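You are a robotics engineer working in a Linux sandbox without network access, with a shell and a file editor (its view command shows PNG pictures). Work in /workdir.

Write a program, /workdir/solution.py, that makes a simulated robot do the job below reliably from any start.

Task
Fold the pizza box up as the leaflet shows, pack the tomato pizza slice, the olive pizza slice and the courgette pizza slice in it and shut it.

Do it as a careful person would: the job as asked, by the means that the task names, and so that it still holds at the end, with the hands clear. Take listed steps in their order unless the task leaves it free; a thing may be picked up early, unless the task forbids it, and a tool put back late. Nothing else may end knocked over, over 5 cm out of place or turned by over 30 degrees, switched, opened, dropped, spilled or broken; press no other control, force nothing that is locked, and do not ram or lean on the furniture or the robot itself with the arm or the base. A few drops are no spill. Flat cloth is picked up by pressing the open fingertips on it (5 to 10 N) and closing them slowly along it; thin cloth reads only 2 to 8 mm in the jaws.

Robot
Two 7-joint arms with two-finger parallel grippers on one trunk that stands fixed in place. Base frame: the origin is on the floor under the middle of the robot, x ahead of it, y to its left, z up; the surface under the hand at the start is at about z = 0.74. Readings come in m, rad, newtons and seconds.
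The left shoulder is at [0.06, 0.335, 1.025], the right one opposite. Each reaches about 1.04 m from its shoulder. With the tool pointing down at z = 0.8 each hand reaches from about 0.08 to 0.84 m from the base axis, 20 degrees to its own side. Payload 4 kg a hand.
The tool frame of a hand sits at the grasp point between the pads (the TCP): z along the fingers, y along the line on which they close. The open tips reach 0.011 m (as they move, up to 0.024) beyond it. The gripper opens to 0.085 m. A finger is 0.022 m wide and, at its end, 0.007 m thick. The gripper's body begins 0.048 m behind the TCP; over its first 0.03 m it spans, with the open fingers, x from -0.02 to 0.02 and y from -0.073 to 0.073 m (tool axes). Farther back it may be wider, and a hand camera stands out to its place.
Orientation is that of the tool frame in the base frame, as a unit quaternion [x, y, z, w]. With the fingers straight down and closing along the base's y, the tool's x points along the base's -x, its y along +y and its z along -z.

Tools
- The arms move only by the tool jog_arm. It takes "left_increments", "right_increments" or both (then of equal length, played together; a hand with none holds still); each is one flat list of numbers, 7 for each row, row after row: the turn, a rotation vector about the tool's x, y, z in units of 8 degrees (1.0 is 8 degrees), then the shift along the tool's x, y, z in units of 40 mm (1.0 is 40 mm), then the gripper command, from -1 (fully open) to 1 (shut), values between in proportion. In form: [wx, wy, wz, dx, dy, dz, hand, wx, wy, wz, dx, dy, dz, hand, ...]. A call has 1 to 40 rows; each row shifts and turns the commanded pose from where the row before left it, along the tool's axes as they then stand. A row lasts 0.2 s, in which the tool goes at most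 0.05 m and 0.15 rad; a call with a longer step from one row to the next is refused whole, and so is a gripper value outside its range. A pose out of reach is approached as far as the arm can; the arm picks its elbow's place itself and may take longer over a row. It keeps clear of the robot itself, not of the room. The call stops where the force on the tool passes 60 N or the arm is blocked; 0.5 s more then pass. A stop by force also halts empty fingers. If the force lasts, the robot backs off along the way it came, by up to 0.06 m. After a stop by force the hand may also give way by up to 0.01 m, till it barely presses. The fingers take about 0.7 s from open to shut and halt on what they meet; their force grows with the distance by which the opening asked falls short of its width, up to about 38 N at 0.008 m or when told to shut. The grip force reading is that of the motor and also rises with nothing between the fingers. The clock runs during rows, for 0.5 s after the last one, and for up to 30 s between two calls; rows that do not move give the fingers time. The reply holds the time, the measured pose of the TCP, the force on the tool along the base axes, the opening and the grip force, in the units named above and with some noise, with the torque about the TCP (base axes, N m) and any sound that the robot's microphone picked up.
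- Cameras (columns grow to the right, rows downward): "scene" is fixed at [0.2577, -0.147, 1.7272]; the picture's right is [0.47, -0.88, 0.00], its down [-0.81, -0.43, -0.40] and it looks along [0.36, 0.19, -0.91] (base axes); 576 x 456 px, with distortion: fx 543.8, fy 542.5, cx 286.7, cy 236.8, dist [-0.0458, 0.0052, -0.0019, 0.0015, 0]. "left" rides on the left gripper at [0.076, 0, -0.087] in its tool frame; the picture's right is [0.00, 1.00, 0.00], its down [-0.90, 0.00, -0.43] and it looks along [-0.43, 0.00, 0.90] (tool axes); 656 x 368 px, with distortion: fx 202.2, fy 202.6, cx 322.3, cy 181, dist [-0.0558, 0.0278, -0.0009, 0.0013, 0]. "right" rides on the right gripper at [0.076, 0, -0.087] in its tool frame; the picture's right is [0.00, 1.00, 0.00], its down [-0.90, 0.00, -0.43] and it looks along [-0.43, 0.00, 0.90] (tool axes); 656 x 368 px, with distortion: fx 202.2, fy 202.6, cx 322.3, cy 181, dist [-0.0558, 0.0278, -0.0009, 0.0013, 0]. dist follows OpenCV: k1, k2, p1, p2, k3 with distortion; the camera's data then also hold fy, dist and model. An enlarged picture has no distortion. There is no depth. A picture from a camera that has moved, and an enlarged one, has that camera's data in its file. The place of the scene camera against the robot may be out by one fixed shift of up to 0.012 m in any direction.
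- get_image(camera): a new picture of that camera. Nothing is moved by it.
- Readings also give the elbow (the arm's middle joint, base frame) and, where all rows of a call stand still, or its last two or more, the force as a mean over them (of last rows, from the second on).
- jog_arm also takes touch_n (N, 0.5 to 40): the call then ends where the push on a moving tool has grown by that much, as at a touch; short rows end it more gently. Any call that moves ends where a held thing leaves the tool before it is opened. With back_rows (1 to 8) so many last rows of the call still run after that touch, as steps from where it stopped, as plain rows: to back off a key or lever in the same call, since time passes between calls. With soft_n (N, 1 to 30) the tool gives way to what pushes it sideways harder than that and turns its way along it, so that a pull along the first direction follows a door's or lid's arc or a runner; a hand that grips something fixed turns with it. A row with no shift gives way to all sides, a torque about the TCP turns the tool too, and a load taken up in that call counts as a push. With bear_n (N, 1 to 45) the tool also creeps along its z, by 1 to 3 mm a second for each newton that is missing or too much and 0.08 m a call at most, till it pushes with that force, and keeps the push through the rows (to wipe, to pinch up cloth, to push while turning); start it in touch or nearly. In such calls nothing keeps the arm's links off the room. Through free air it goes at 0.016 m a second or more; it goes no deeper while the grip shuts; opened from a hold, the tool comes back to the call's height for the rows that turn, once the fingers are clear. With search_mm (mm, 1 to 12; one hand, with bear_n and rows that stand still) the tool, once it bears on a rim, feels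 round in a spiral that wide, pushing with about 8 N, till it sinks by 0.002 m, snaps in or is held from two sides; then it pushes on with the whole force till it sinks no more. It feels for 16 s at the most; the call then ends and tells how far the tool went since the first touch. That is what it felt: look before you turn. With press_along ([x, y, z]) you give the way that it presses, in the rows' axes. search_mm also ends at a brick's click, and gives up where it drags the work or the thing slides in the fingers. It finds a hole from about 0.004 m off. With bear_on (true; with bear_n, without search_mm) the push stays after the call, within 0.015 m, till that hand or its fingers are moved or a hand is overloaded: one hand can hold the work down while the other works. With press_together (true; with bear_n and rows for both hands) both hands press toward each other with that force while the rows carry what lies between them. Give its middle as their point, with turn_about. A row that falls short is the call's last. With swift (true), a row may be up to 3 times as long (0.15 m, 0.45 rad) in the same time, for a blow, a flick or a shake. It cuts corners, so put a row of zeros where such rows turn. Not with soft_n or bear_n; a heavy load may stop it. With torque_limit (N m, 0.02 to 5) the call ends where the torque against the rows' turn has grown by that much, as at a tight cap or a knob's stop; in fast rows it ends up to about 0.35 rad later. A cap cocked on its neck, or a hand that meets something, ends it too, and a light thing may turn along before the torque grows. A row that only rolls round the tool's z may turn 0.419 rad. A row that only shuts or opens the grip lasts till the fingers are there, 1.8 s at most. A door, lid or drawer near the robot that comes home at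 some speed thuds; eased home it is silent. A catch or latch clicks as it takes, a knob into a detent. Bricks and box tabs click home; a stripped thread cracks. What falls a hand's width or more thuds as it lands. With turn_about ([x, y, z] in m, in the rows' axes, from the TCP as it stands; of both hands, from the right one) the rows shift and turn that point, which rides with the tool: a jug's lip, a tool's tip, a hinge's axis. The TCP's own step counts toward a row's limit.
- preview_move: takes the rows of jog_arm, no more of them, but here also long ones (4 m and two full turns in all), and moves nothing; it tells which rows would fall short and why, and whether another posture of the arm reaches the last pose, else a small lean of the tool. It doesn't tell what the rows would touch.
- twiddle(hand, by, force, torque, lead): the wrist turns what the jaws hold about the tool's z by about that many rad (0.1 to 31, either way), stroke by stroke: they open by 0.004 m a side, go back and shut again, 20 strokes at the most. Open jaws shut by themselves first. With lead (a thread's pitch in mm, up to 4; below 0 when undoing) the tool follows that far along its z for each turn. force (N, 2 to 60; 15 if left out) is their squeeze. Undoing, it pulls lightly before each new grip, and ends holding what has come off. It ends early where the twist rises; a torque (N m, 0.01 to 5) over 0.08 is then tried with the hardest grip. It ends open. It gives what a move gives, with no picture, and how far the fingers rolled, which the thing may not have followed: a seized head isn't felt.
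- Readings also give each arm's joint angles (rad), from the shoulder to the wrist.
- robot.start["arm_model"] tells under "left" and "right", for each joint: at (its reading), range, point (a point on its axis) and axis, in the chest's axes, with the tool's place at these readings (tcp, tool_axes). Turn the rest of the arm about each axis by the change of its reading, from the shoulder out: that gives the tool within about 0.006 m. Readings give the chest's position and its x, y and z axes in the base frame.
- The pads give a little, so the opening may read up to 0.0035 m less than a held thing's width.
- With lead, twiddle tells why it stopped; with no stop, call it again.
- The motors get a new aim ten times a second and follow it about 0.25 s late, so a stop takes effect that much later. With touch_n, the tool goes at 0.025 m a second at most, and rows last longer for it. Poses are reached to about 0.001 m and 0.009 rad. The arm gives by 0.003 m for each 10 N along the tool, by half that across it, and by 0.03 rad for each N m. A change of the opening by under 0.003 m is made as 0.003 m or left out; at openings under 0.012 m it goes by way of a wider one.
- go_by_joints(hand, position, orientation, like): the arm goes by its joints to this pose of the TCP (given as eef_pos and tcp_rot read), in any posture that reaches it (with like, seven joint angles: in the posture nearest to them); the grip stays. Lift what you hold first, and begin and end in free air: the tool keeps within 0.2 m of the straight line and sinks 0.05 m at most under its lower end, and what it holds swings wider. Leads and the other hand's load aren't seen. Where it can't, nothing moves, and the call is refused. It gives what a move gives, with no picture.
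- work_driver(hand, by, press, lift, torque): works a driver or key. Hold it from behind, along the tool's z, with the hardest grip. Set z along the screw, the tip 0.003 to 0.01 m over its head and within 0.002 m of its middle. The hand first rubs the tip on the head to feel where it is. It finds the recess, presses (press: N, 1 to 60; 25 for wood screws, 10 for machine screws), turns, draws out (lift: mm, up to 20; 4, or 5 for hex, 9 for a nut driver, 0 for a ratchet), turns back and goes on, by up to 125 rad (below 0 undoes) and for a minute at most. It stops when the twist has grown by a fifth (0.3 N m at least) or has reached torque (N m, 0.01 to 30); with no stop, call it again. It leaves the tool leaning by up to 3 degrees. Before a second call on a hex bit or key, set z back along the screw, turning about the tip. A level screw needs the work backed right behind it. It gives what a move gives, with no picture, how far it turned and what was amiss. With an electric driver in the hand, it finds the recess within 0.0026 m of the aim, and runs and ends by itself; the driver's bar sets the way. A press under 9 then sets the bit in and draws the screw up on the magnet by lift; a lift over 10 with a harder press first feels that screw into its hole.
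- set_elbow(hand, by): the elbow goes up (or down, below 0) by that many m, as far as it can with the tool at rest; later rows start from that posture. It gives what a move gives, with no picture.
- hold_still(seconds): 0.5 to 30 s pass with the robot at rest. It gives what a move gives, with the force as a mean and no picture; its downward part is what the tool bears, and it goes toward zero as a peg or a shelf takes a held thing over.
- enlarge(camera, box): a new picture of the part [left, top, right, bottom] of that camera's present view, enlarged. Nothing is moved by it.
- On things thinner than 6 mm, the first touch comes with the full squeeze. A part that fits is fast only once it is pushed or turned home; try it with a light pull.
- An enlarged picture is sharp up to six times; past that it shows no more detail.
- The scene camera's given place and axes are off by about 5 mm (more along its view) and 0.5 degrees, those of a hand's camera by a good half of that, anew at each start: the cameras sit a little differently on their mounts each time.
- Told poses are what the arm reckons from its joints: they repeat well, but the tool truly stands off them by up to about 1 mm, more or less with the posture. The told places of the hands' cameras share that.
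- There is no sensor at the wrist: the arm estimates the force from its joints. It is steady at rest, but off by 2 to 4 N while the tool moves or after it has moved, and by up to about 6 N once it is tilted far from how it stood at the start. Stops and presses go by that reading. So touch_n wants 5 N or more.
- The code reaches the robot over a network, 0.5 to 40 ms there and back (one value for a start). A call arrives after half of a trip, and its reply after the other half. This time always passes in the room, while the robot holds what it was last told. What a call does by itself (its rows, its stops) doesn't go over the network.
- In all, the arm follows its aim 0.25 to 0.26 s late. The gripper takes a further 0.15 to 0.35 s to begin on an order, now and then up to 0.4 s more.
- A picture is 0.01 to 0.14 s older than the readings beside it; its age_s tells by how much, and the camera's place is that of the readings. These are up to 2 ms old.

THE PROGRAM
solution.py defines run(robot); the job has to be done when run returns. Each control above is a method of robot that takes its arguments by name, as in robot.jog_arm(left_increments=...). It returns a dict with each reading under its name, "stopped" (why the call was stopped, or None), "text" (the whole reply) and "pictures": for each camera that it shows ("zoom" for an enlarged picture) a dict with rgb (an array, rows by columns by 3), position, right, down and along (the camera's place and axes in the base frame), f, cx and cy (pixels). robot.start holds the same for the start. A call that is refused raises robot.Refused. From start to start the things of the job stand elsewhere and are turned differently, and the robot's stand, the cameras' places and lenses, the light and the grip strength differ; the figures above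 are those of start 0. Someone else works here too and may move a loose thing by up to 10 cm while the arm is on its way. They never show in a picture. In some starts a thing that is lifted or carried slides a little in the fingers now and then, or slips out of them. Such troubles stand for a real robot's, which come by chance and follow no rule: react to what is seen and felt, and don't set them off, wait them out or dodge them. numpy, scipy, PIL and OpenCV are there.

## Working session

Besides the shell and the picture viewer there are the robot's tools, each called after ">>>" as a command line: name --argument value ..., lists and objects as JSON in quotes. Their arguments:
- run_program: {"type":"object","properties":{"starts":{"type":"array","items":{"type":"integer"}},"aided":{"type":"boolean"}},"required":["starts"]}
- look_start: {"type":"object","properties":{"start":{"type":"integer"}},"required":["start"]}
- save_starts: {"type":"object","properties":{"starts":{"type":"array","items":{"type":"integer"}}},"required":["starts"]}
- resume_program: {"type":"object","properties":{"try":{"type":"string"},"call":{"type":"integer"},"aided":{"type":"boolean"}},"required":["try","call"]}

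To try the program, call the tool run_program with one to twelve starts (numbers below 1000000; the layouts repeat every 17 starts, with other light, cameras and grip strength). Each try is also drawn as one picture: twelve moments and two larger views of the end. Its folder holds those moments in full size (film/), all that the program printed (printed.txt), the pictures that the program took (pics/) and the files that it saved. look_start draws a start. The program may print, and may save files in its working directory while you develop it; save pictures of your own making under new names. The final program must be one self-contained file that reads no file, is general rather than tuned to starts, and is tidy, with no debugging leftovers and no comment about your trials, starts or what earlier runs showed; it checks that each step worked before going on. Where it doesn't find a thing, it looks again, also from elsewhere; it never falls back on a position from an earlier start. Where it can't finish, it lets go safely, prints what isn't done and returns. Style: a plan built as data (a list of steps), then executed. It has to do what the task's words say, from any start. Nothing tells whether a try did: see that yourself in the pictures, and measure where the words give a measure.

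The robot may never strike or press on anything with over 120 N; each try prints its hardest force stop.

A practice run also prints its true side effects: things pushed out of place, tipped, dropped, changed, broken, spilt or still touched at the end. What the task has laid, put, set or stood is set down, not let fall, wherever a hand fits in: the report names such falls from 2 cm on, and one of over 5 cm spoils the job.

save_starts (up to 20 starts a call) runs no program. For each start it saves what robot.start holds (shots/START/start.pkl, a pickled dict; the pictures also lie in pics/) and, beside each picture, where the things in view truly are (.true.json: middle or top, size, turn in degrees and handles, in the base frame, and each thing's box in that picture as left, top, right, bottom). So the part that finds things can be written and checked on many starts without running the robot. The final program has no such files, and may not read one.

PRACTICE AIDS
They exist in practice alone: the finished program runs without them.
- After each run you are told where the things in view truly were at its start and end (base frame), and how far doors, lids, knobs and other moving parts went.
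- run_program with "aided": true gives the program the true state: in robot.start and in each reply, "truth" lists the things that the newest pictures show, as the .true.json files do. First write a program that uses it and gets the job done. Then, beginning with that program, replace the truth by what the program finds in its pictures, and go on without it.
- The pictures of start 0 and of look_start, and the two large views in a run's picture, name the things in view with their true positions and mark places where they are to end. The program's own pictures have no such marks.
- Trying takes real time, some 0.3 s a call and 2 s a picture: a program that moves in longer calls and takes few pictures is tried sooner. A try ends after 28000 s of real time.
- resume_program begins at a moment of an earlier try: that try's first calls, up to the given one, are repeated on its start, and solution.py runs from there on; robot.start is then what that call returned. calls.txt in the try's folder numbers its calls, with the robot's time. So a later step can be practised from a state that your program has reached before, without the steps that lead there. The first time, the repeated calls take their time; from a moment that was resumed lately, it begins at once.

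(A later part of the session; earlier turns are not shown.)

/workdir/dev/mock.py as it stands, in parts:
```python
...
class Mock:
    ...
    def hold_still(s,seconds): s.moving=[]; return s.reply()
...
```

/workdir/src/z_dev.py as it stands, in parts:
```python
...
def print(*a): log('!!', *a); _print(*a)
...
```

>>> run_program --starts '[0,5,9,2052,3,12]' --aided true

```text
start 0: the program ran to its end; ended at 324 s after 281 calls; force stops 0; side effects: none; picture: runs/087_start0/film.png
truly, at the start (base frame, m): pizza box middle [0.581, 0.099, 0.741], turned -11.0 degrees; tomato pizza slice middle [0.662, -0.339, 0.762], turned -7.0 degrees; pizza box inside top [0.581, 0.101, 0.743], turned -11.0 degrees; olive pizza slice middle [0.676, -0.262, 0.762], turned -13.0 degrees; courgette pizza slice middle [0.69, -0.185, 0.762], turned -13.0 degrees; pizza box left side middle [0.466, 0.122, 0.741], turned to 0.0 degrees (shut 90.0, open 0.0); pizza box left back ear middle [0.487, 0.227, 0.741], turned to 0.0 degrees (shut 90.0, open 0.0); pizza box back wall middle [0.602, 0.204, 0.741], turned to -0.0 degrees (shut 90.0, open 0.0); pizza board middle [0.676, -0.262, 0.746], turned -10.0 degrees; pizza box left front ear middle [0.445, 0.016, 0.741], turned to -0.0 degrees (shut 90.0, open 0.0); pizza box front wall middle [0.56, -0.006, 0.741], turned to -0.0 degrees (shut 90.0, open 0.0); pizza box left lid wing middle [0.517, 0.328, 0.741], turned to 0.0 degrees (shut 90.0, open 0.0); pizza box inner wall middle [0.549, -0.062, 0.741], turned to -0.0 degrees (shut 90.0, open 0.0); pizza box lid middle [0.621, 0.304, 0.741], turned to 0.0 degrees (shut 90.0, open 0.0); pizza box right side middle [0.696, 0.076, 0.741], turned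 to 0.0 degrees (shut 90.0, open 0.0); pizza box wall top middle [0.554, -0.034, 0.741], turned to -0.0 degrees (shut 90.0, open 0.0)
truly, at the end (base frame, m): pizza box middle [0.581, 0.099, 0.741], turned -11.0 degrees; tomato pizza slice middle [0.663, -0.337, 0.762], turned -11.0 degrees; pizza box inside top [0.581, 0.101, 0.743], turned -11.0 degrees; olive pizza slice middle [0.666, -0.278, 0.762], turned -33.0 degrees; courgette pizza slice middle [0.692, -0.183, 0.762], turned -13.0 degrees; pizza board middle [0.676, -0.262, 0.746], turned -10.0 degrees; pizza box right front ear middle [0.674, -0.029, 0.741], turned to -0.0 degrees (shut 90.0, open 0.0); pizza box inner wall middle [0.549, -0.062, 0.741], turned to -0.0 degrees (shut 90.0, open 0.0); pizza box wall top middle [0.554, -0.034, 0.741], turned to -0.0 degrees (shut 90.0, open 0.0); pizza box front wall middle [0.56, -0.006, 0.741], turned to -0.0 degrees (shut 90.0, open 0.0); pizza box left side middle [0.466, 0.122, 0.741], turned to 0.0 degrees (shut 90.0, open 0.0); pizza box left back ear middle [0.487, 0.227, 0.741], turned to 0.0 degrees (shut 90.0, open 0.0); pizza box right side middle [0.696, 0.076, 0.741], turned to 0.0 degrees (shut 90.0, open 0.0); pizza box back wall middle [0.602, 0.204, 0.741], turned to -0.0 degrees (shut 90.0, open 0.0); pizza box left front ear middle [0.445, 0.016, 0.741], turned to -0.0 degrees (shut 90.0, open 0.0); pizza box left lid wing middle [0.517, 0.328, 0.741], turned to 0.0 degrees (shut 90.0, open 0.0)
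truly, parts that move: pizza box left side turns from 90 (shut) to 0 (open) degrees: 0 at the start, 0 to 0 on the way, 0 at the end; pizza box left back ear turns from 90 (shut) to 0 (open) degrees: 0 at the start, 0 to 0 on the way, 0 at the end; pizza box back wall turns from 90 (shut) to 0 (open) degrees: -0 at the start, -0 to -0 on the way, -0 at the end; pizza box left front ear turns from 90 (shut) to 0 (open) degrees: -0 at the start, -0 to -0 on the way, -0 at the end; pizza box front wall turns from 90 (shut) to 0 (open) degrees: -0 at the start, -0 to -0 on the way, -0 at the end; pizza box left lid wing turns from 90 (shut) to 0 (open) degrees: 0 at the start, 0 to 0 on the way, 0 at the end; pizza box inner wall turns from 90 (shut) to 0 (open) degrees: -0 at the start, -0 to -0 on the way, -0 at the end; pizza box lid turns from 90 (shut) to 0 (open) degrees: 0 at the start, 0 to 0 on the way, 0 at the end

start 5: the program ran to its end; ended at 323 s after 280 calls; force stops 0; side effects: none; picture: runs/087_start5/film.png
truly, at the start (base frame, m): pizza box middle [0.617, 0.17, 0.741], turned -30.0 degrees; tomato pizza slice middle [0.596, -0.093, 0.762], turned -169.0 degrees; pizza box inside top [0.618, 0.172, 0.743], turned -30.0 degrees; olive pizza slice middle [0.607, -0.17, 0.762], turned -175.0 degrees; courgette pizza slice middle [0.617, -0.247, 0.762], turned -176.0 degrees; pizza board middle [0.607, -0.17, 0.746], turned -172.0 degrees; pizza box left side middle [0.515, 0.228, 0.741], turned to 0.0 degrees (shut 90.0, open 0.0); pizza box left front ear middle [0.462, 0.135, 0.741], turned to -0.0 degrees (shut 90.0, open 0.0); pizza box left back ear middle [0.568, 0.321, 0.741], turned to 0.0 degrees (shut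 90.0, open 0.0); pizza box front wall middle [0.564, 0.077, 0.741], turned to -0.0 degrees (shut 90.0, open 0.0); pizza box wall top middle [0.55, 0.052, 0.741], turned to -0.0 degrees (shut 90.0, open 0.0); pizza box back wall middle [0.67, 0.263, 0.741], turned to -0.0 degrees (shut 90.0, open 0.0); pizza box inner wall middle [0.536, 0.027, 0.741], turned to -0.0 degrees (shut 90.0, open 0.0); pizza box right side middle [0.719, 0.112, 0.741], turned to 0.0 degrees (shut 90.0, open 0.0); pizza box left lid wing middle [0.63, 0.408, 0.741], turned to 0.0 degrees (shut 90.0, open 0.0); pizza box right front ear middle [0.666, 0.019, 0.741], turned to -0.0 degrees (shut 90.0, open 0.0)
truly, at the end (base frame, m): pizza box middle [0.617, 0.17, 0.741], turned -30.0 degrees; tomato pizza slice middle [0.595, -0.093, 0.762], turned -168.0 degrees; pizza box inside top [0.618, 0.172, 0.743], turned -30.0 degrees; olive pizza slice middle [0.607, -0.168, 0.762], turned -173.0 degrees; courgette pizza slice middle [0.618, -0.246, 0.762], turned -176.0 degrees; pizza board middle [0.607, -0.17, 0.746], turned -172.0 degrees; pizza box right front ear middle [0.666, 0.019, 0.741], turned to -0.0 degrees (shut 90.0, open 0.0); pizza box left side middle [0.515, 0.228, 0.741], turned to 0.0 degrees (shut 90.0, open 0.0); pizza box inner wall middle [0.536, 0.027, 0.741], turned to -0.0 degrees (shut 90.0, open 0.0); pizza box left front ear middle [0.462, 0.135, 0.741], turned to -0.0 degrees (shut 90.0, open 0.0); pizza box wall top middle [0.55, 0.052, 0.741], turned to -0.0 degrees (shut 90.0, open 0.0); pizza box left back ear middle [0.568, 0.321, 0.741], turned to 0.0 degrees (shut 90.0, open 0.0); pizza box front wall middle [0.564, 0.077, 0.741], turned to -0.0 degrees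 (shut 90.0, open 0.0); pizza box back wall middle [0.67, 0.263, 0.741], turned to -0.0 degrees (shut 90.0, open 0.0); pizza box right side middle [0.719, 0.112, 0.741], turned to 0.0 degrees (shut 90.0, open 0.0); pizza box left lid wing middle [0.63, 0.408, 0.741], turned to 0.0 degrees (shut 90.0, open 0.0)
truly, parts that move: pizza box left side turns from 90 (shut) to 0 (open) degrees: 0 at the start, 0 to 0 on the way, 0 at the end; pizza box left front ear turns from 90 (shut) to 0 (open) degrees: -0 at the start, -0 to -0 on the way, -0 at the end; pizza box left back ear turns from 90 (shut) to 0 (open) degrees: 0 at the start, 0 to 0 on the way, 0 at the end; pizza box front wall turns from 90 (shut) to 0 (open) degrees: -0 at the start, -0 to -0 on the way, -0 at the end; pizza box wall top turns from 90 (shut) to 0 (open) degrees: -0 at the start, -0 to -0 on the way, -0 at the end; pizza box back wall turns from 90 (shut) to 0 (open) degrees: -0 at the start, -0 to -0 on the way, -0 at the end; pizza box inner wall turns from 90 (shut) to 0 (open) degrees: -0 at the start, -0 to -0 on the way, -0 at the end; pizza box right side turns from 90 (shut) to 0 (open) degrees: 0 at the start, 0 to 0 on the way, 0 at the end

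start 9: the program ran to its end; ended at 303 s after 277 calls; force stops 0; side effects: none; picture: runs/087_start9/film.png
truly, at the start (base frame, m): pizza box middle [0.557, 0.192, 0.741], turned -17.0 degrees; tomato pizza slice middle [0.415, -0.247, 0.762], turned -28.0 degrees; pizza box inside top [0.557, 0.193, 0.743], turned -17.0 degrees; olive pizza slice middle [0.455, -0.18, 0.762], turned -34.0 degrees; courgette pizza slice middle [0.495, -0.113, 0.762], turned -34.0 degrees; pizza board middle [0.455, -0.18, 0.746], turned -31.0 degrees; pizza box left side middle [0.444, 0.225, 0.741], turned to 0.0 degrees (shut 90.0, open 0.0); pizza box left front ear middle [0.414, 0.122, 0.741], turned to -0.0 degrees (shut 90.0, open 0.0); pizza box left back ear middle [0.475, 0.327, 0.741], turned to 0.0 degrees (shut 90.0, open 0.0); pizza box front wall middle [0.526, 0.089, 0.741], turned to -0.0 degrees (shut 90.0, open 0.0); pizza box wall top middle [0.518, 0.061, 0.741], turned to -0.0 degrees (shut 90.0, open 0.0); pizza box inner wall middle [0.51, 0.034, 0.741], turned to -0.0 degrees (shut 90.0, open 0.0); pizza box back wall middle [0.587, 0.295, 0.741], turned to -0.0 degrees (shut 90.0, open 0.0); pizza box left lid wing middle [0.515, 0.426, 0.741], turned to 0.0 degrees (shut 90.0, open 0.0); pizza box right side middle [0.669, 0.158, 0.741], turned to 0.0 degrees (shut 90.0, open 0.0); pizza box right front ear middle [0.638, 0.055, 0.741], turned to -0.0 degrees (shut 90.0, open 0.0)
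truly, at the end (base frame, m): pizza box middle [0.557, 0.192, 0.741], turned -17.0 degrees; tomato pizza slice middle [0.416, -0.246, 0.762], turned -30.0 degrees; pizza box inside top [0.557, 0.193, 0.743], turned -17.0 degrees; olive pizza slice middle [0.452, -0.185, 0.762], turned -32.0 degrees; courgette pizza slice middle [0.494, -0.115, 0.762], turned -35.0 degrees; pizza board middle [0.455, -0.18, 0.746], turned -31.0 degrees; pizza box inner wall middle [0.51, 0.034, 0.741], turned to -0.0 degrees (shut 90.0, open 0.0); pizza box wall top middle [0.518, 0.061, 0.741], turned to -0.0 degrees (shut 90.0, open 0.0); pizza box front wall middle [0.526, 0.089, 0.741], turned to -0.0 degrees (shut 90.0, open 0.0); pizza box right front ear middle [0.638, 0.055, 0.741], turned to -0.0 degrees (shut 90.0, open 0.0); pizza box left front ear middle [0.414, 0.122, 0.741], turned to -0.0 degrees (shut 90.0, open 0.0); pizza box left side middle [0.444, 0.225, 0.741], turned to 0.0 degrees (shut 90.0, open 0.0); pizza box right side middle [0.669, 0.158, 0.741], turned to 0.0 degrees (shut 90.0, open 0.0); pizza box left back ear middle [0.475, 0.327, 0.741], turned to 0.0 degrees (shut 90.0, open 0.0); pizza box back wall middle [0.587, 0.295, 0.741], turned to -0.0 degrees (shut 90.0, open 0.0); box leaflet middle [0.826, 0.122, 0.873], turned -96.0 degrees
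truly, parts that move: pizza box left side turns from 90 (shut) to 0 (open) degrees: 0 at the start, 0 to 0 on the way, 0 at the end; pizza box left front ear turns from 90 (shut) to 0 (open) degrees: -0 at the start, -0 to -0 on the way, -0 at the end; pizza box left back ear turns from 90 (shut) to 0 (open) degrees: 0 at the start, 0 to 0 on the way, 0 at the end; pizza box front wall turns from 90 (shut) to 0 (open) degrees: -0 at the start, -0 to -0 on the way, -0 at the end; pizza box wall top turns from 90 (shut) to 0 (open) degrees: -0 at the start, -0 to -0 on the way, -0 at the end; pizza box inner wall turns from 90 (shut) to 0 (open) degrees: -0 at the start, -0 to -0 on the way, -0 at the end; pizza box back wall turns from 90 (shut) to 0 (open) degrees: -0 at the start, -0 to -0 on the way, -0 at the end; pizza box left lid wing turns from 90 (shut) to 0 (open) degrees: 0 at the start, 0 to 0 on the way, 0 at the end

start 2052: the program ran to its end; ended at 343 s after 278 calls; force stops 0; side effects: none; picture: runs/087_start2052/film.png
truly, at the start (base frame, m): pizza box middle [0.636, 0.193, 0.741], turned 19.0 degrees; tomato pizza slice middle [0.658, -0.135, 0.762], turned -179.0 degrees; pizza box inside top [0.635, 0.195, 0.743], turned 19.0 degrees; olive pizza slice middle [0.655, -0.213, 0.762], turned 175.0 degrees; courgette pizza slice middle [0.653, -0.291, 0.762], turned 175.0 degrees; pizza box left side middle [0.525, 0.155, 0.741], turned to 0.0 degrees (shut 90.0, open 0.0); pizza box left back ear middle [0.49, 0.256, 0.741], turned to 0.0 degrees (shut 90.0, open 0.0); pizza board middle [0.655, -0.213, 0.746], turned 178.0 degrees; pizza box left front ear middle [0.56, 0.053, 0.741], turned to -0.0 degrees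 (shut 90.0, open 0.0); pizza box left lid wing middle [0.465, 0.359, 0.741], turned to 0.0 degrees (shut 90.0, open 0.0); pizza box back wall middle [0.601, 0.294, 0.741], turned to -0.0 degrees (shut 90.0, open 0.0); pizza box front wall middle [0.671, 0.092, 0.741], turned to -0.0 degrees (shut 90.0, open 0.0); pizza box wall top middle [0.68, 0.064, 0.741], turned to -0.0 degrees (shut 90.0, open 0.0); pizza box lid middle [0.567, 0.391, 0.741], turned to 0.0 degrees (shut 90.0, open 0.0); pizza box inner wall middle [0.69, 0.037, 0.741], turned to -0.0 degrees (shut 90.0, open 0.0); pizza box right side middle [0.746, 0.231, 0.741], turned to 0.0 degrees (shut 90.0, open 0.0)
truly, at the end (base frame, m): pizza box middle [0.636, 0.193, 0.741], turned 19.0 degrees; tomato pizza slice middle [0.658, -0.137, 0.762], turned -176.0 degrees; pizza box inside top [0.635, 0.195, 0.743], turned 19.0 degrees; olive pizza slice middle [0.655, -0.212, 0.762], turned 173.0 degrees; courgette pizza slice middle [0.654, -0.289, 0.762], turned 173.0 degrees; pizza board middle [0.655, -0.213, 0.746], turned 178.0 degrees; pizza box left side middle [0.525, 0.155, 0.741], turned to 0.0 degrees (shut 90.0, open 0.0); pizza box left back ear middle [0.49, 0.256, 0.741], turned to 0.0 degrees (shut 90.0, open 0.0); pizza box left front ear middle [0.56, 0.053, 0.741], turned to -0.0 degrees (shut 90.0, open 0.0); pizza box inner wall middle [0.69, 0.037, 0.741], turned to -0.0 degrees (shut 90.0, open 0.0); pizza box left lid wing middle [0.465, 0.359, 0.741], turned to 0.0 degrees (shut 90.0, open 0.0); pizza box back wall middle [0.601, 0.294, 0.741], turned to -0.0 degrees (shut 90.0, open 0.0); pizza box wall top middle [0.68, 0.064, 0.741], turned to -0.0 degrees (shut 90.0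, open 0.0); pizza box front wall middle [0.671, 0.092, 0.741], turned to -0.0 degrees (shut 90.0, open 0.0); pizza box lid middle [0.567, 0.391, 0.741], turned to 0.0 degrees (shut 90.0, open 0.0); box leaflet middle [0.927, 0.072, 0.873], turned -82.0 degrees
truly, parts that move: pizza box left side turns from 90 (shut) to 0 (open) degrees: 0 at the start, 0 to 0 on the way, 0 at the end; pizza box left back ear turns from 90 (shut) to 0 (open) degrees: 0 at the start, 0 to 0 on the way, 0 at the end; pizza box left front ear turns from 90 (shut) to 0 (open) degrees: -0 at the start, -0 to -0 on the way, -0 at the end; pizza box left lid wing turns from 90 (shut) to 0 (open) degrees: 0 at the start, 0 to 0 on the way, 0 at the end; pizza box back wall turns from 90 (shut) to 0 (open) degrees: -0 at the start, -0 to -0 on the way, -0 at the end; pizza box front wall turns from 90 (shut) to 0 (open) degrees: -0 at the start, -0 to -0 on the way, -0 at the end; pizza box wall top turns from 90 (shut) to 0 (open) degrees: -0 at the start, -0 to -0 on the way, -0 at the end; pizza box lid turns from 90 (shut) to 0 (open) degrees: 0 at the start, 0 to 0 on the way, 0 at the end

start 3: the program ran to its end; ended at 300 s after 279 calls; force stops 0; side effects: none; picture: runs/087_start3/film.png
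truly, at the start (base frame, m): pizza box middle [0.494, 0.223, 0.741], turned 25.0 degrees; tomato pizza slice middle [0.466, -0.178, 0.762], turned -35.0 degrees; pizza box inside top [0.493, 0.224, 0.743], turned 25.0 degrees; olive pizza slice middle [0.513, -0.116, 0.762], turned -41.0 degrees; courgette pizza slice middle [0.561, -0.054, 0.762], turned -41.0 degrees; pizza box back wall middle [0.449, 0.32, 0.741], turned to -0.0 degrees (shut 90.0, open 0.0); pizza box front wall middle [0.538, 0.125, 0.741], turned to -0.0 degrees (shut 90.0, open 0.0); pizza box right side middle [0.6, 0.271, 0.741], turned to -0.0 degrees (shut 90.0, open 0.0); pizza box left side middle [0.387, 0.174, 0.741], turned to 0.0 degrees (shut 90.0, open 0.0); pizza box wall top middle [0.55, 0.099, 0.741], turned to -0.0 degrees (shut 90.0, open 0.0); pizza box right back ear middle [0.556, 0.368, 0.741], turned to 0.0 degrees (shut 90.0, open 0.0); pizza box left back ear middle [0.343, 0.271, 0.741], turned to 0.0 degrees (shut 90.0, open 0.0); pizza box right front ear middle [0.645, 0.174, 0.741], turned to -0.0 degrees (shut 90.0, open 0.0); pizza box left front ear middle [0.432, 0.076, 0.741], turned to -0.0 degrees (shut 90.0, open 0.0); pizza box inner wall middle [0.562, 0.073, 0.741], turned to -0.0 degrees (shut 90.0, open 0.0); pizza box lid middle [0.407, 0.413, 0.741], turned to -0.0 degrees (shut 90.0, open 0.0)
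truly, at the end (base frame, m): pizza box middle [0.494, 0.223, 0.741], turned 25.0 degrees; tomato pizza slice middle [0.465, -0.18, 0.762], turned -37.0 degrees; pizza box inside top [0.493, 0.224, 0.743], turned 25.0 degrees; olive pizza slice middle [0.511, -0.121, 0.762], turned -43.0 degrees; courgette pizza slice middle [0.561, -0.055, 0.762], turned -40.0 degrees; pizza board middle [0.513, -0.116, 0.746], turned -38.0 degrees; pizza box inner wall middle [0.562, 0.073, 0.741], turned to -0.0 degrees (shut 90.0, open 0.0); pizza box wall top middle [0.55, 0.099, 0.741], turned to -0.0 degrees (shut 90.0, open 0.0); pizza box front wall middle [0.538, 0.125, 0.741], turned to -0.0 degrees (shut 90.0, open 0.0); pizza box left front ear middle [0.432, 0.076, 0.741], turned to -0.0 degrees (shut 90.0, open 0.0); pizza box back wall middle [0.449, 0.32, 0.741], turned to -0.0 degrees (shut 90.0, open 0.0); pizza box right side middle [0.6, 0.271, 0.741], turned to -0.0 degrees (shut 90.0, open 0.0); pizza box left side middle [0.387, 0.174, 0.741], turned to 0.0 degrees (shut 90.0, open 0.0); pizza box right front ear middle [0.645, 0.174, 0.741], turned to -0.0 degrees (shut 90.0, open 0.0); pizza box right back ear middle [0.556, 0.368, 0.741], turned to 0.0 degrees (shut 90.0, open 0.0); pizza box left back ear middle [0.343, 0.271, 0.741], turned to 0.0 degrees (shut 90.0, open 0.0)
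truly, parts that move: pizza box back wall turns from 90 (shut) to 0 (open) degrees: -0 at the start, -0 to -0 on the way, -0 at the end; pizza box front wall turns from 90 (shut) to 0 (open) degrees: -0 at the start, -0 to -0 on the way, -0 at the end; pizza box right side turns from 90 (shut) to 0 (open) degrees: -0 at the start, -0 to -0 on the way, -0 at the end; pizza box left side turns from 90 (shut) to 0 (open) degrees: 0 at the start, 0 to 0 on the way, 0 at the end; pizza box wall top turns from 90 (shut) to 0 (open) degrees: -0 at the start, -0 to -0 on the way, -0 at the end; pizza box right back ear turns from 90 (shut) to 0 (open) degrees: 0 at the start, 0 to 0 on the way, 0 at the end; pizza box left back ear turns from 90 (shut) to 0 (open) degrees: 0 at the start, 0 to 0 on the way, 0 at the end; pizza box right front ear turns from 90 (shut) to 0 (open) degrees: -0 at the start, -0 to -0 on the way, -0 at the end

start 12: the program ran to its end; ended at 261 s after 215 calls; force stops 0; side effects: none; picture: runs/087_start12/film.png
truly, at the start (base frame, m): pizza box middle [0.636, 0.193, 0.741], turned 19.0 degrees; tomato pizza slice middle [0.658, -0.135, 0.762], turned -179.0 degrees; pizza box inside top [0.635, 0.195, 0.743], turned 19.0 degrees; olive pizza slice middle [0.655, -0.213, 0.762], turned 175.0 degrees; courgette pizza slice middle [0.653, -0.291, 0.762], turned 175.0 degrees; pizza box left side middle [0.525, 0.155, 0.741], turned to 0.0 degrees (shut 90.0, open 0.0); pizza box left back ear middle [0.49, 0.256, 0.741], turned to 0.0 degrees (shut 90.0, open 0.0); pizza box left front ear middle [0.56, 0.053, 0.741], turned to -0.0 degrees (shut 90.0, open 0.0); pizza box back wall middle [0.601, 0.294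, 0.741], turned to -0.0 degrees (shut 90.0, open 0.0); pizza box front wall middle [0.671, 0.092, 0.741], turned to -0.0 degrees (shut 90.0, open 0.0); pizza box wall top middle [0.68, 0.064, 0.741], turned to -0.0 degrees (shut 90.0, open 0.0); pizza box left lid wing middle [0.465, 0.359, 0.741], turned to 0.0 degrees (shut 90.0, open 0.0); pizza box inner wall middle [0.69, 0.037, 0.741], turned to -0.0 degrees (shut 90.0, open 0.0); pizza box lid middle [0.567, 0.391, 0.741], turned to 0.0 degrees (shut 90.0, open 0.0); pizza box right side middle [0.746, 0.231, 0.741], turned to 0.0 degrees (shut 90.0, open 0.0); pizza box right back ear middle [0.711, 0.332, 0.741], turned to 0.0 degrees (shut 90.0, open 0.0)
truly, at the end (base frame, m): pizza box middle [0.636, 0.193, 0.741], turned 19.0 degrees; tomato pizza slice middle [0.658, -0.134, 0.762], turned 179.0 degrees; pizza box inside top [0.635, 0.195, 0.743], turned 19.0 degrees; olive pizza slice middle [0.655, -0.213, 0.762], turned 175.0 degrees; courgette pizza slice middle [0.652, -0.289, 0.762], turned 173.0 degrees; pizza board middle [0.655, -0.213, 0.746], turned 178.0 degrees; pizza box left side middle [0.525, 0.155, 0.741], turned to 0.0 degrees (shut 90.0, open 0.0); pizza box left back ear middle [0.49, 0.256, 0.741], turned to 0.0 degrees (shut 90.0, open 0.0); pizza box left front ear middle [0.56, 0.053, 0.741], turned to -0.0 degrees (shut 90.0, open 0.0); pizza box back wall middle [0.601, 0.294, 0.741], turned to -0.0 degrees (shut 90.0, open 0.0); pizza box front wall middle [0.671, 0.092, 0.741], turned to -0.0 degrees (shut 90.0, open 0.0); pizza box wall top middle [0.68, 0.064, 0.741], turned to -0.0 degrees (shut 90.0, open 0.0); pizza box left lid wing middle [0.465, 0.359, 0.741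], turned to 0.0 degrees (shut 90.0, open 0.0); pizza box inner wall middle [0.69, 0.037, 0.741], turned to -0.0 degrees (shut 90.0, open 0.0); pizza box lid middle [0.567, 0.391, 0.741], turned to 0.0 degrees (shut 90.0, open 0.0); pizza box right side middle [0.746, 0.231, 0.741], turned to 0.0 degrees (shut 90.0, open 0.0)
truly, parts that move: pizza box left side turns from 90 (shut) to 0 (open) degrees: 0 at the start, 0 to 0 on the way, 0 at the end; pizza box left back ear turns from 90 (shut) to 0 (open) degrees: 0 at the start, 0 to 0 on the way, 0 at the end; pizza box left front ear turns from 90 (shut) to 0 (open) degrees: -0 at the start, -0 to -0 on the way, -0 at the end; pizza box back wall turns from 90 (shut) to 0 (open) degrees: -0 at the start, -0 to -0 on the way, -0 at the end; pizza box front wall turns from 90 (shut) to 0 (open) degrees: -0 at the start, -0 to -0 on the way, -0 at the end; pizza box wall top turns from 90 (shut) to 0 (open) degrees: -0 at the start, -0 to -0 on the way, -0 at the end; pizza box left lid wing turns from 90 (shut) to 0 (open) degrees: 0 at the start, 0 to 0 on the way, 0 at the end; pizza box inner wall turns from 90 (shut) to 0 (open) degrees: -0 at the start, -0 to -0 on the way, -0 at the end
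```

```bash
cd /workdir; cp /tmp/final_ctx12.py solution.py; for d in runs/087_*; do echo $d; grep -E '^(tom|oli|cou)' $d/log.txt; done
```

```text
runs/087_start0
tom 39.5: [39.6/1.00 s0 -0,0,0,0] [40.0/0.90 s0 0,0,0,0] [40.0/1.05 s1 -0,-0,1,4] [38.5/1.88 s0 0,0,-0,0] [38.9/1.48 s1 -1,-1,4,1]
oli 40.0: [40.3/0.65 s0 -1,-0,1,1] [40.3/0.70 s0 -1,-0,1,2] [39.2/1.43 s0 -0,0,-0,0] [40.3/0.88 s1 -0,-0,1,1] [40.3/0.23 s1 -4,1,24,0]
cou 40.5: [40.7/0.47 s0 -0,1,2,2] [41.1/0.75 s0 -2,-1,8,7] [39.2/1.65 s0 -0,-0,0,0] [39.6/1.60 s0 -0,-1,-0,2] [40.3/0.68 s0 -1,-0,1,1]
runs/087_start12
tom 40.0: [40.4/0.70 s0 -0,1,2,2] [K40.4/0.70 s0 0,-0,0,1] [38.7/1.45 s10 0,-0,-0,1] [40.3/0.85 s10 -0,0,1,1] [40.5/0.82 s10 -1,0,0,1]
oli 40.5:
cou 39.5: [40.0/1.00 s1 1,-0,1,2] [K39.6/0.85 s0 -0,-0,-0,1] [40.0/1.18 s1 -0,0,1,3] [K40.0/1.52 s0 1,1,2,4] [K40.0/0.93 s0 0,-0,-0,0]
runs/087_start2052
tom 40.0: [40.5/0.68 s1 -1,0,2,0] [40.2/0.55 s0 -0,-1,5,1] [40.5/0.50 s0 -2,-0,9,1] [40.8/0.20 s0 -1,-0,7,1] [38.7/0.97 s0 0,0,0,0]
oli 40.5: [40.8/0.73 s0 -1,1,5,2] [K40.6/0.65 s0 -1,-0,5,1] [40.8/0.65 s0 -1,-0,8,1] [41.3/0.90 s0 -1,-1,6,1] [41.3/0.65 s0 -0,-1,4,1]
cou 39.5: [39.5/0.68 s0 0,0,1,0] [40.0/1.00 s0 0,-0,-0,0] [K39.9/0.88 s0 -1,0,7,1] [40.0/0.20 s0 -1,0,7,2] [40.2/0.40 s0 -0,0,2,1]
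runs/087_start3
tom 39.5: [39.7/1.20 s0 -1,0,1,0] [39.7/0.93 s0 1,0,-0,0] [40.0/1.10 s0 0,-0,1,1] [38.1/1.77 s0 -0,1,-0,0] [40.0/0.85 s0 -0,0,-0,0]
oli 40.0: [40.3/0.80 s1 -0,0,2,0] [40.3/0.62 s0 -0,0,2,0] [40.3/0.62 s0 -1,-0,2,0] [K37.1/2.33 s0 0,-0,0,0] [40.3/0.83 s0 -1,-0,1,0]
cou 40.5: [40.8/0.72 s0 -1,1,3,0] [40.8/0.48 s0 -1,-0,4,1] [41.3/0.42 s0 -1,1,6,1] [39.2/1.30 s1 0,-0,0,0] [K41.3/0.12 s0 -4,-0,24,0]
runs/087_start5
tom 39.5: [39.5/0.82 s0 0,0,-0,1] [40.0/1.10 s0 -0,-0,0,0] [40.2/0.70 s1 -1,0,6,0] [39.5/0.35 s1 -1,0,4,1] [39.8/0.47 s0 -1,0,5,3]
oli 40.0: [40.2/0.72 s0 -0,-0,-0,0] [40.8/0.75 s0 -1,-1,7,1] [40.0/0.75 s0 -0,0,1,2] [40.3/0.57 s0 -0,-0,2,1] [K40.6/0.90 s0 -1,0,5,0]
cou 40.5: [40.8/0.45 s1 -1,1,7,4] [39.3/1.43 s0 -0,0,1,1] [39.3/1.23 s0 -0,-1,-0,0] [39.3/0.93 s0 -0,0,-0,0] [K40.3/0.28 s0 -2,0,9,1]
runs/087_start9
tom 40.5: [40.3/0.85 s0 -0,1,0,1] [40.9/0.42 s0 0,1,1,0] [39.1/1.52 s0 1,0,0,0] [39.1/1.65 s0 0,0,1,0] [39.1/1.38 s0 0,0,-0,0]
oli 39.5: [39.1/1.53 s0 -0,0,0,0] [K38.7/1.70 s0 -0,-0,0,0] [40.0/1.28 s0 0,-0,-0,0] [40.3/1.50 s0 -0,0,1,3] [K39.7/0.68 s0 0,-0,0,1]
cou 40.0: [39.1/1.82 s0 0,-1,0,0] [40.3/1.08 s0 -0,-1,0,1] [40.3/0.93 s0 -1,0,0,0] [38.6/1.80 s0 -0,0,1,0] [39.1/1.85 s0 -0,0,0,0]
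```

```bash
cd /workdir; ls dev/g*.py; head -c 1500 dev/g4.py
```

```text
dev/g1.py
dev/g2.py
dev/g3.py
dev/g4.py
dev/g4a.py
dev/g5.py
dev/g5a.py
dev/g6.py
dev/gb.py
dev/gl.py
dev/gl2.py
dev/gl3.py
dev/gl4.py
dev/gl5.py
def run(robot):
    proxy = Proxy(robot); job = Job(proxy); rig = job.rig; rig.call = lambda c, **k: _call(rig, c, **k)
    T = dict(proxy.T); job.box.origin = np.array([550., 100, TABLE]); S = []
    def do(f, *a, **k):
        try: f(*a, **k)
        except Halt: return '!'
        return ''
    def fmt(r, t0): return f"{r['clock'] - t0:.2f}:{r['right_opening'] * 1000:.1f}/{r['right_finger_force']}" + ('!' if r['stopped'] else '')
    for i, kind in enumerate(SLOTS):
        t = T[kind + ' pizza slice']; c = job.box.from_world(np.array(t['centre']) * 1000 - 10 * Z); h = wrapped(t['yaw'] - 90, 180)
        c = c - turn(Z, t['yaw']) @ X * 6
        grip = Grip(h, (10, 0))
        rig.approach('right', grip.at(c, 110), grip.at(c, 10)); rig.move('right', grip.at(c, c[2] + 28), grip.at(c, c[2]))
        for k in range(8):
            do(rig.grip, 'right', 80); t0 = rig.reading['clock']
            r = robot.jog_arm(right_increments=[0, 0, 0, 0.12 * (-1) ** k, 0, 0, 1 - 2 * 38.5 / FULL_GAP]); o = [fmt(r, t0)]; P = []
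            for _ in range(12):
                _time.sleep(.03); p = robot.get_image(camera='right')['pictures']['right']; P.append((p.get('age_s'), p['rgb'][170:300, 220:430].copy()))
            r = robot.hold_still(seconds=.5); o.append(fmt(r, t0)); rig.reading = r
            log(*o); S.append(P); _pk.dump(S, open('film.pkl', 'wb'))
        do(rig.grip, 'right', 60); do(rig.move, 'right', grip.at(c, 110))
```

```bash
cd /workdir; ls runs/082_start2052 | head; wc -l runs/082_start2052/calls.txt; tail -n 95 runs/082_start2052/calls.txt | cut -c1-170
```

```text
calls.txt
film
film.png
pics
printed.txt
solution.py
385 runs/082_start2052/calls.txt
291 612.7 s jog_arm
292 612.7 s get_image
293 614.5 s jog_arm
294 615.8 s jog_arm
295 617.4 s jog_arm
296 618.7 s jog_arm
297 618.7 s get_image
298 618.8 s get_image
299 626.5 s go_by_joints
300 626.5 s get_image
301 628.0 s jog_arm
302 628.0 s get_image
303 629.0 s jog_arm
304 630.9 s jog_arm
305 632.2 s jog_arm
306 633.8 s hold_still
307 634.8 s hold_still
308 635.9 s hold_still
309 636.9 s hold_still
310 637.9 s hold_still
311 638.0 s get_image
312 639.3 s jog_arm
313 639.4 s get_image
314 643.1 s jog_arm
315 643.2 s get_image
316 644.4 s jog_arm
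317 646.5 s jog_arm
318 647.8 s jog_arm
319 647.9 s get_image
320 649.7 s jog_arm
321 649.7 s get_image
322 650.7 s jog_arm
323 652.0 s jog_arm
324 653.5 s jog_arm
325 654.9 s jog_arm
326 654.9 s get_image
327 655.0 s get_image
328 657.0 s go_by_joints
329 658.6 s jog_arm
330 660.3 s jog_arm
331 662.0 s jog_arm
332 664.8 s jog_arm
333 665.8 s hold_still
334 667.2 s jog_arm
335 668.9 s jog_arm
336 669.0 s get_image
337 669.0 s get_image
338 676.9 s go_by_joints
339 677.0 s get_image
340 678.4 s jog_arm
341 678.5 s get_image
342 679.4 s jog_arm
343 681.4 s jog_arm
344 683.4 s jog_arm
345 685.0 s hold_still
346 686.0 s hold_still
347 687.0 s hold_still
348 688.1 s hold_still
349 689.1 s hold_still
350 689.2 s get_image
351 690.5 s jog_arm
352 690.6 s get_image
353 694.3 s jog_arm
354 694.4 s get_image
355 695.5 s jog_arm
356 697.8 s jog_arm
357 699.2 s jog_arm
358 699.2 s get_image
359 701.0 s jog_arm
360 702.3 s jog_arm
361 703.9 s jog_arm
362 705.3 s jog_arm
363 705.4 s get_image
364 705.4 s get_image
365 713.4 s go_by_joints
366 714.9 s jog_arm
367 718.9 s go_by_joints
368 718.9 s get_image
369 719.0 s get_image
370 721.7 s jog_arm
371 726.2 s jog_arm
372 729.7 s jog_arm
373 734.3 s jog_arm
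374 735.8 s jog_arm
375 739.4 s jog_arm
376 742.3 s jog_arm
377 744.1 s jog_arm
378 745.4 s jog_arm
379 747.8 s jog_arm
380 750.1 s jog_arm
381 757.6 s hold_still
382 759.4 s jog_arm
383 760.9 s jog_arm
384 760.9 s get_image
385 761.0 s get_image
```

```bash
cd /workdir; cat > solution.py <<'EOF'
def run(robot):
    r = robot.start
    print(r['clock'], r['right_opening'], r['right_finger_force'], r.get('stopped'))
    for _ in range(3):
        r = robot.hold_still(seconds=.5); print(r['clock'], r['right_opening'], r['right_finger_force'])
EOF
```

```text
(no output)
```

>>> resume_program --try "082_start2052" --call 344

```text
start 2052: the program ran to its end; ended at 687 s after 3 calls; force stops 0; side effects: pizza courgette broken; pizza courgette is still touched; picture: runs/088_start2052/film.png
truly, at the start (base frame, m): pizza box middle [0.636, 0.193, 0.741], turned 19.0 degrees; tomato pizza slice middle [0.658, -0.135, 0.762], turned -179.0 degrees; pizza box inside top [0.635, 0.195, 0.743], turned 19.0 degrees; olive pizza slice middle [0.655, -0.213, 0.762], turned 175.0 degrees; courgette pizza slice middle [0.653, -0.291, 0.762], turned 175.0 degrees; pizza box left side middle [0.525, 0.155, 0.741], turned to 0.0 degrees (shut 90.0, open 0.0); pizza box left back ear middle [0.49, 0.256, 0.741], turned to 0.0 degrees (shut 90.0, open 0.0); pizza board middle [0.655, -0.213, 0.746], turned 178.0 degrees; pizza box left front ear middle [0.56, 0.053, 0.741], turned to -0.0 degrees (shut 90.0, open 0.0); pizza box left lid wing middle [0.465, 0.359, 0.741], turned to 0.0 degrees (shut 90.0, open 0.0); pizza box back wall middle [0.601, 0.294, 0.741], turned to -0.0 degrees (shut 90.0, open 0.0); pizza box front wall middle [0.671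, 0.092, 0.741], turned to -0.0 degrees (shut 90.0, open 0.0); pizza box wall top middle [0.68, 0.064, 0.741], turned to -0.0 degrees (shut 90.0, open 0.0); pizza box lid middle [0.567, 0.391, 0.741], turned to 0.0 degrees (shut 90.0, open 0.0); pizza box inner wall middle [0.69, 0.037, 0.741], turned to -0.0 degrees (shut 90.0, open 0.0); pizza box right side middle [0.746, 0.231, 0.741], turned to 0.0 degrees (shut 90.0, open 0.0)
truly, at the end (base frame, m): pizza box middle [0.562, 0.149, 0.741], turned 1.0 degrees; tomato pizza slice middle [0.622, 0.149, 0.753], turned -87.0 degrees; pizza box inside top [0.562, 0.151, 0.743], turned 1.0 degrees; olive pizza slice middle [0.507, 0.158, 0.753], turned 88.0 degrees; courgette pizza slice middle [0.653, -0.29, 0.762], turned 175.0 degrees; pizza board middle [0.655, -0.213, 0.746], turned 178.0 degrees; pizza box lid flap middle [0.558, 0.343, 0.925], turned to 55.5 degrees (shut 90.0, open 0.0); pizza box lid middle [0.559, 0.31, 0.841], turned to 14.5 degrees (shut 90.0, open 0.0); pizza box left lid wing middle [0.473, 0.293, 0.854], turned to 94.3 degrees (shut 90.0, open 0.0); pizza box right lid wing middle [0.645, 0.297, 0.854], turned to 92.1 degrees (shut 90.0, open 0.0); pizza box back wall middle [0.56, 0.25, 0.759], turned to 42.9 degrees (shut 90.0, open 0.0); pizza box left back ear middle [0.497, 0.227, 0.767], turned to 89.0 degrees (shut 90.0, open 0.0); pizza box right back ear middle [0.623, 0.229, 0.767], turned to 89.6 degrees (shut 90.0, open 0.0); pizza box right front ear middle [0.625, 0.072, 0.767], turned to 89.6 degrees (shut 90.0, open 0.0); pizza box front wall middle [0.564, 0.068, 0.767], turned to 89.5 degrees (shut 90.0, open 0.0); pizza box wall top middle [0.564, 0.071, 0.792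], turned to 92.9 degrees (shut 90.0, open 0.0)
truly, parts that move: pizza box left side turns from 90 (shut) to 0 (open) degrees: 0 at the start, 0 to 159.6 on the way, 90.1 at the end; pizza box left back ear turns from 90 (shut) to 0 (open) degrees: 0 at the start, -74.3 to 172 on the way, 89 at the end; pizza box left front ear turns from 90 (shut) to 0 (open) degrees: -0 at the start, -74.3 to 168.6 on the way, 89.6 at the end; pizza box left lid wing turns from 90 (shut) to 0 (open) degrees: 0 at the start, 0 to 159.2 on the way, 94.3 at the end; pizza box back wall turns from 90 (shut) to 0 (open) degrees: -0 at the start, -0.2 to 90.5 on the way, 42.9 at the end; pizza box front wall turns from 90 (shut) to 0 (open) degrees: -0 at the start, -0 to 90.7 on the way, 89.5 at the end; pizza box wall top turns from 90 (shut) to 0 (open) degrees: -0 at the start, -0 to 95 on the way, 92.9 at the end; pizza box lid turns from 90 (shut) to 0 (open) degrees: 0 at the start, 0 to 37.4 on the way, 14.5 at the end
683.4 0.0385 0.1 stopped in row 2 (right hand): the held thing left the tool; the commanded pose is now the measured one
684.5 0.0387 1.0
685.5 0.0387 0.8
686.5 0.0387 0.7
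```

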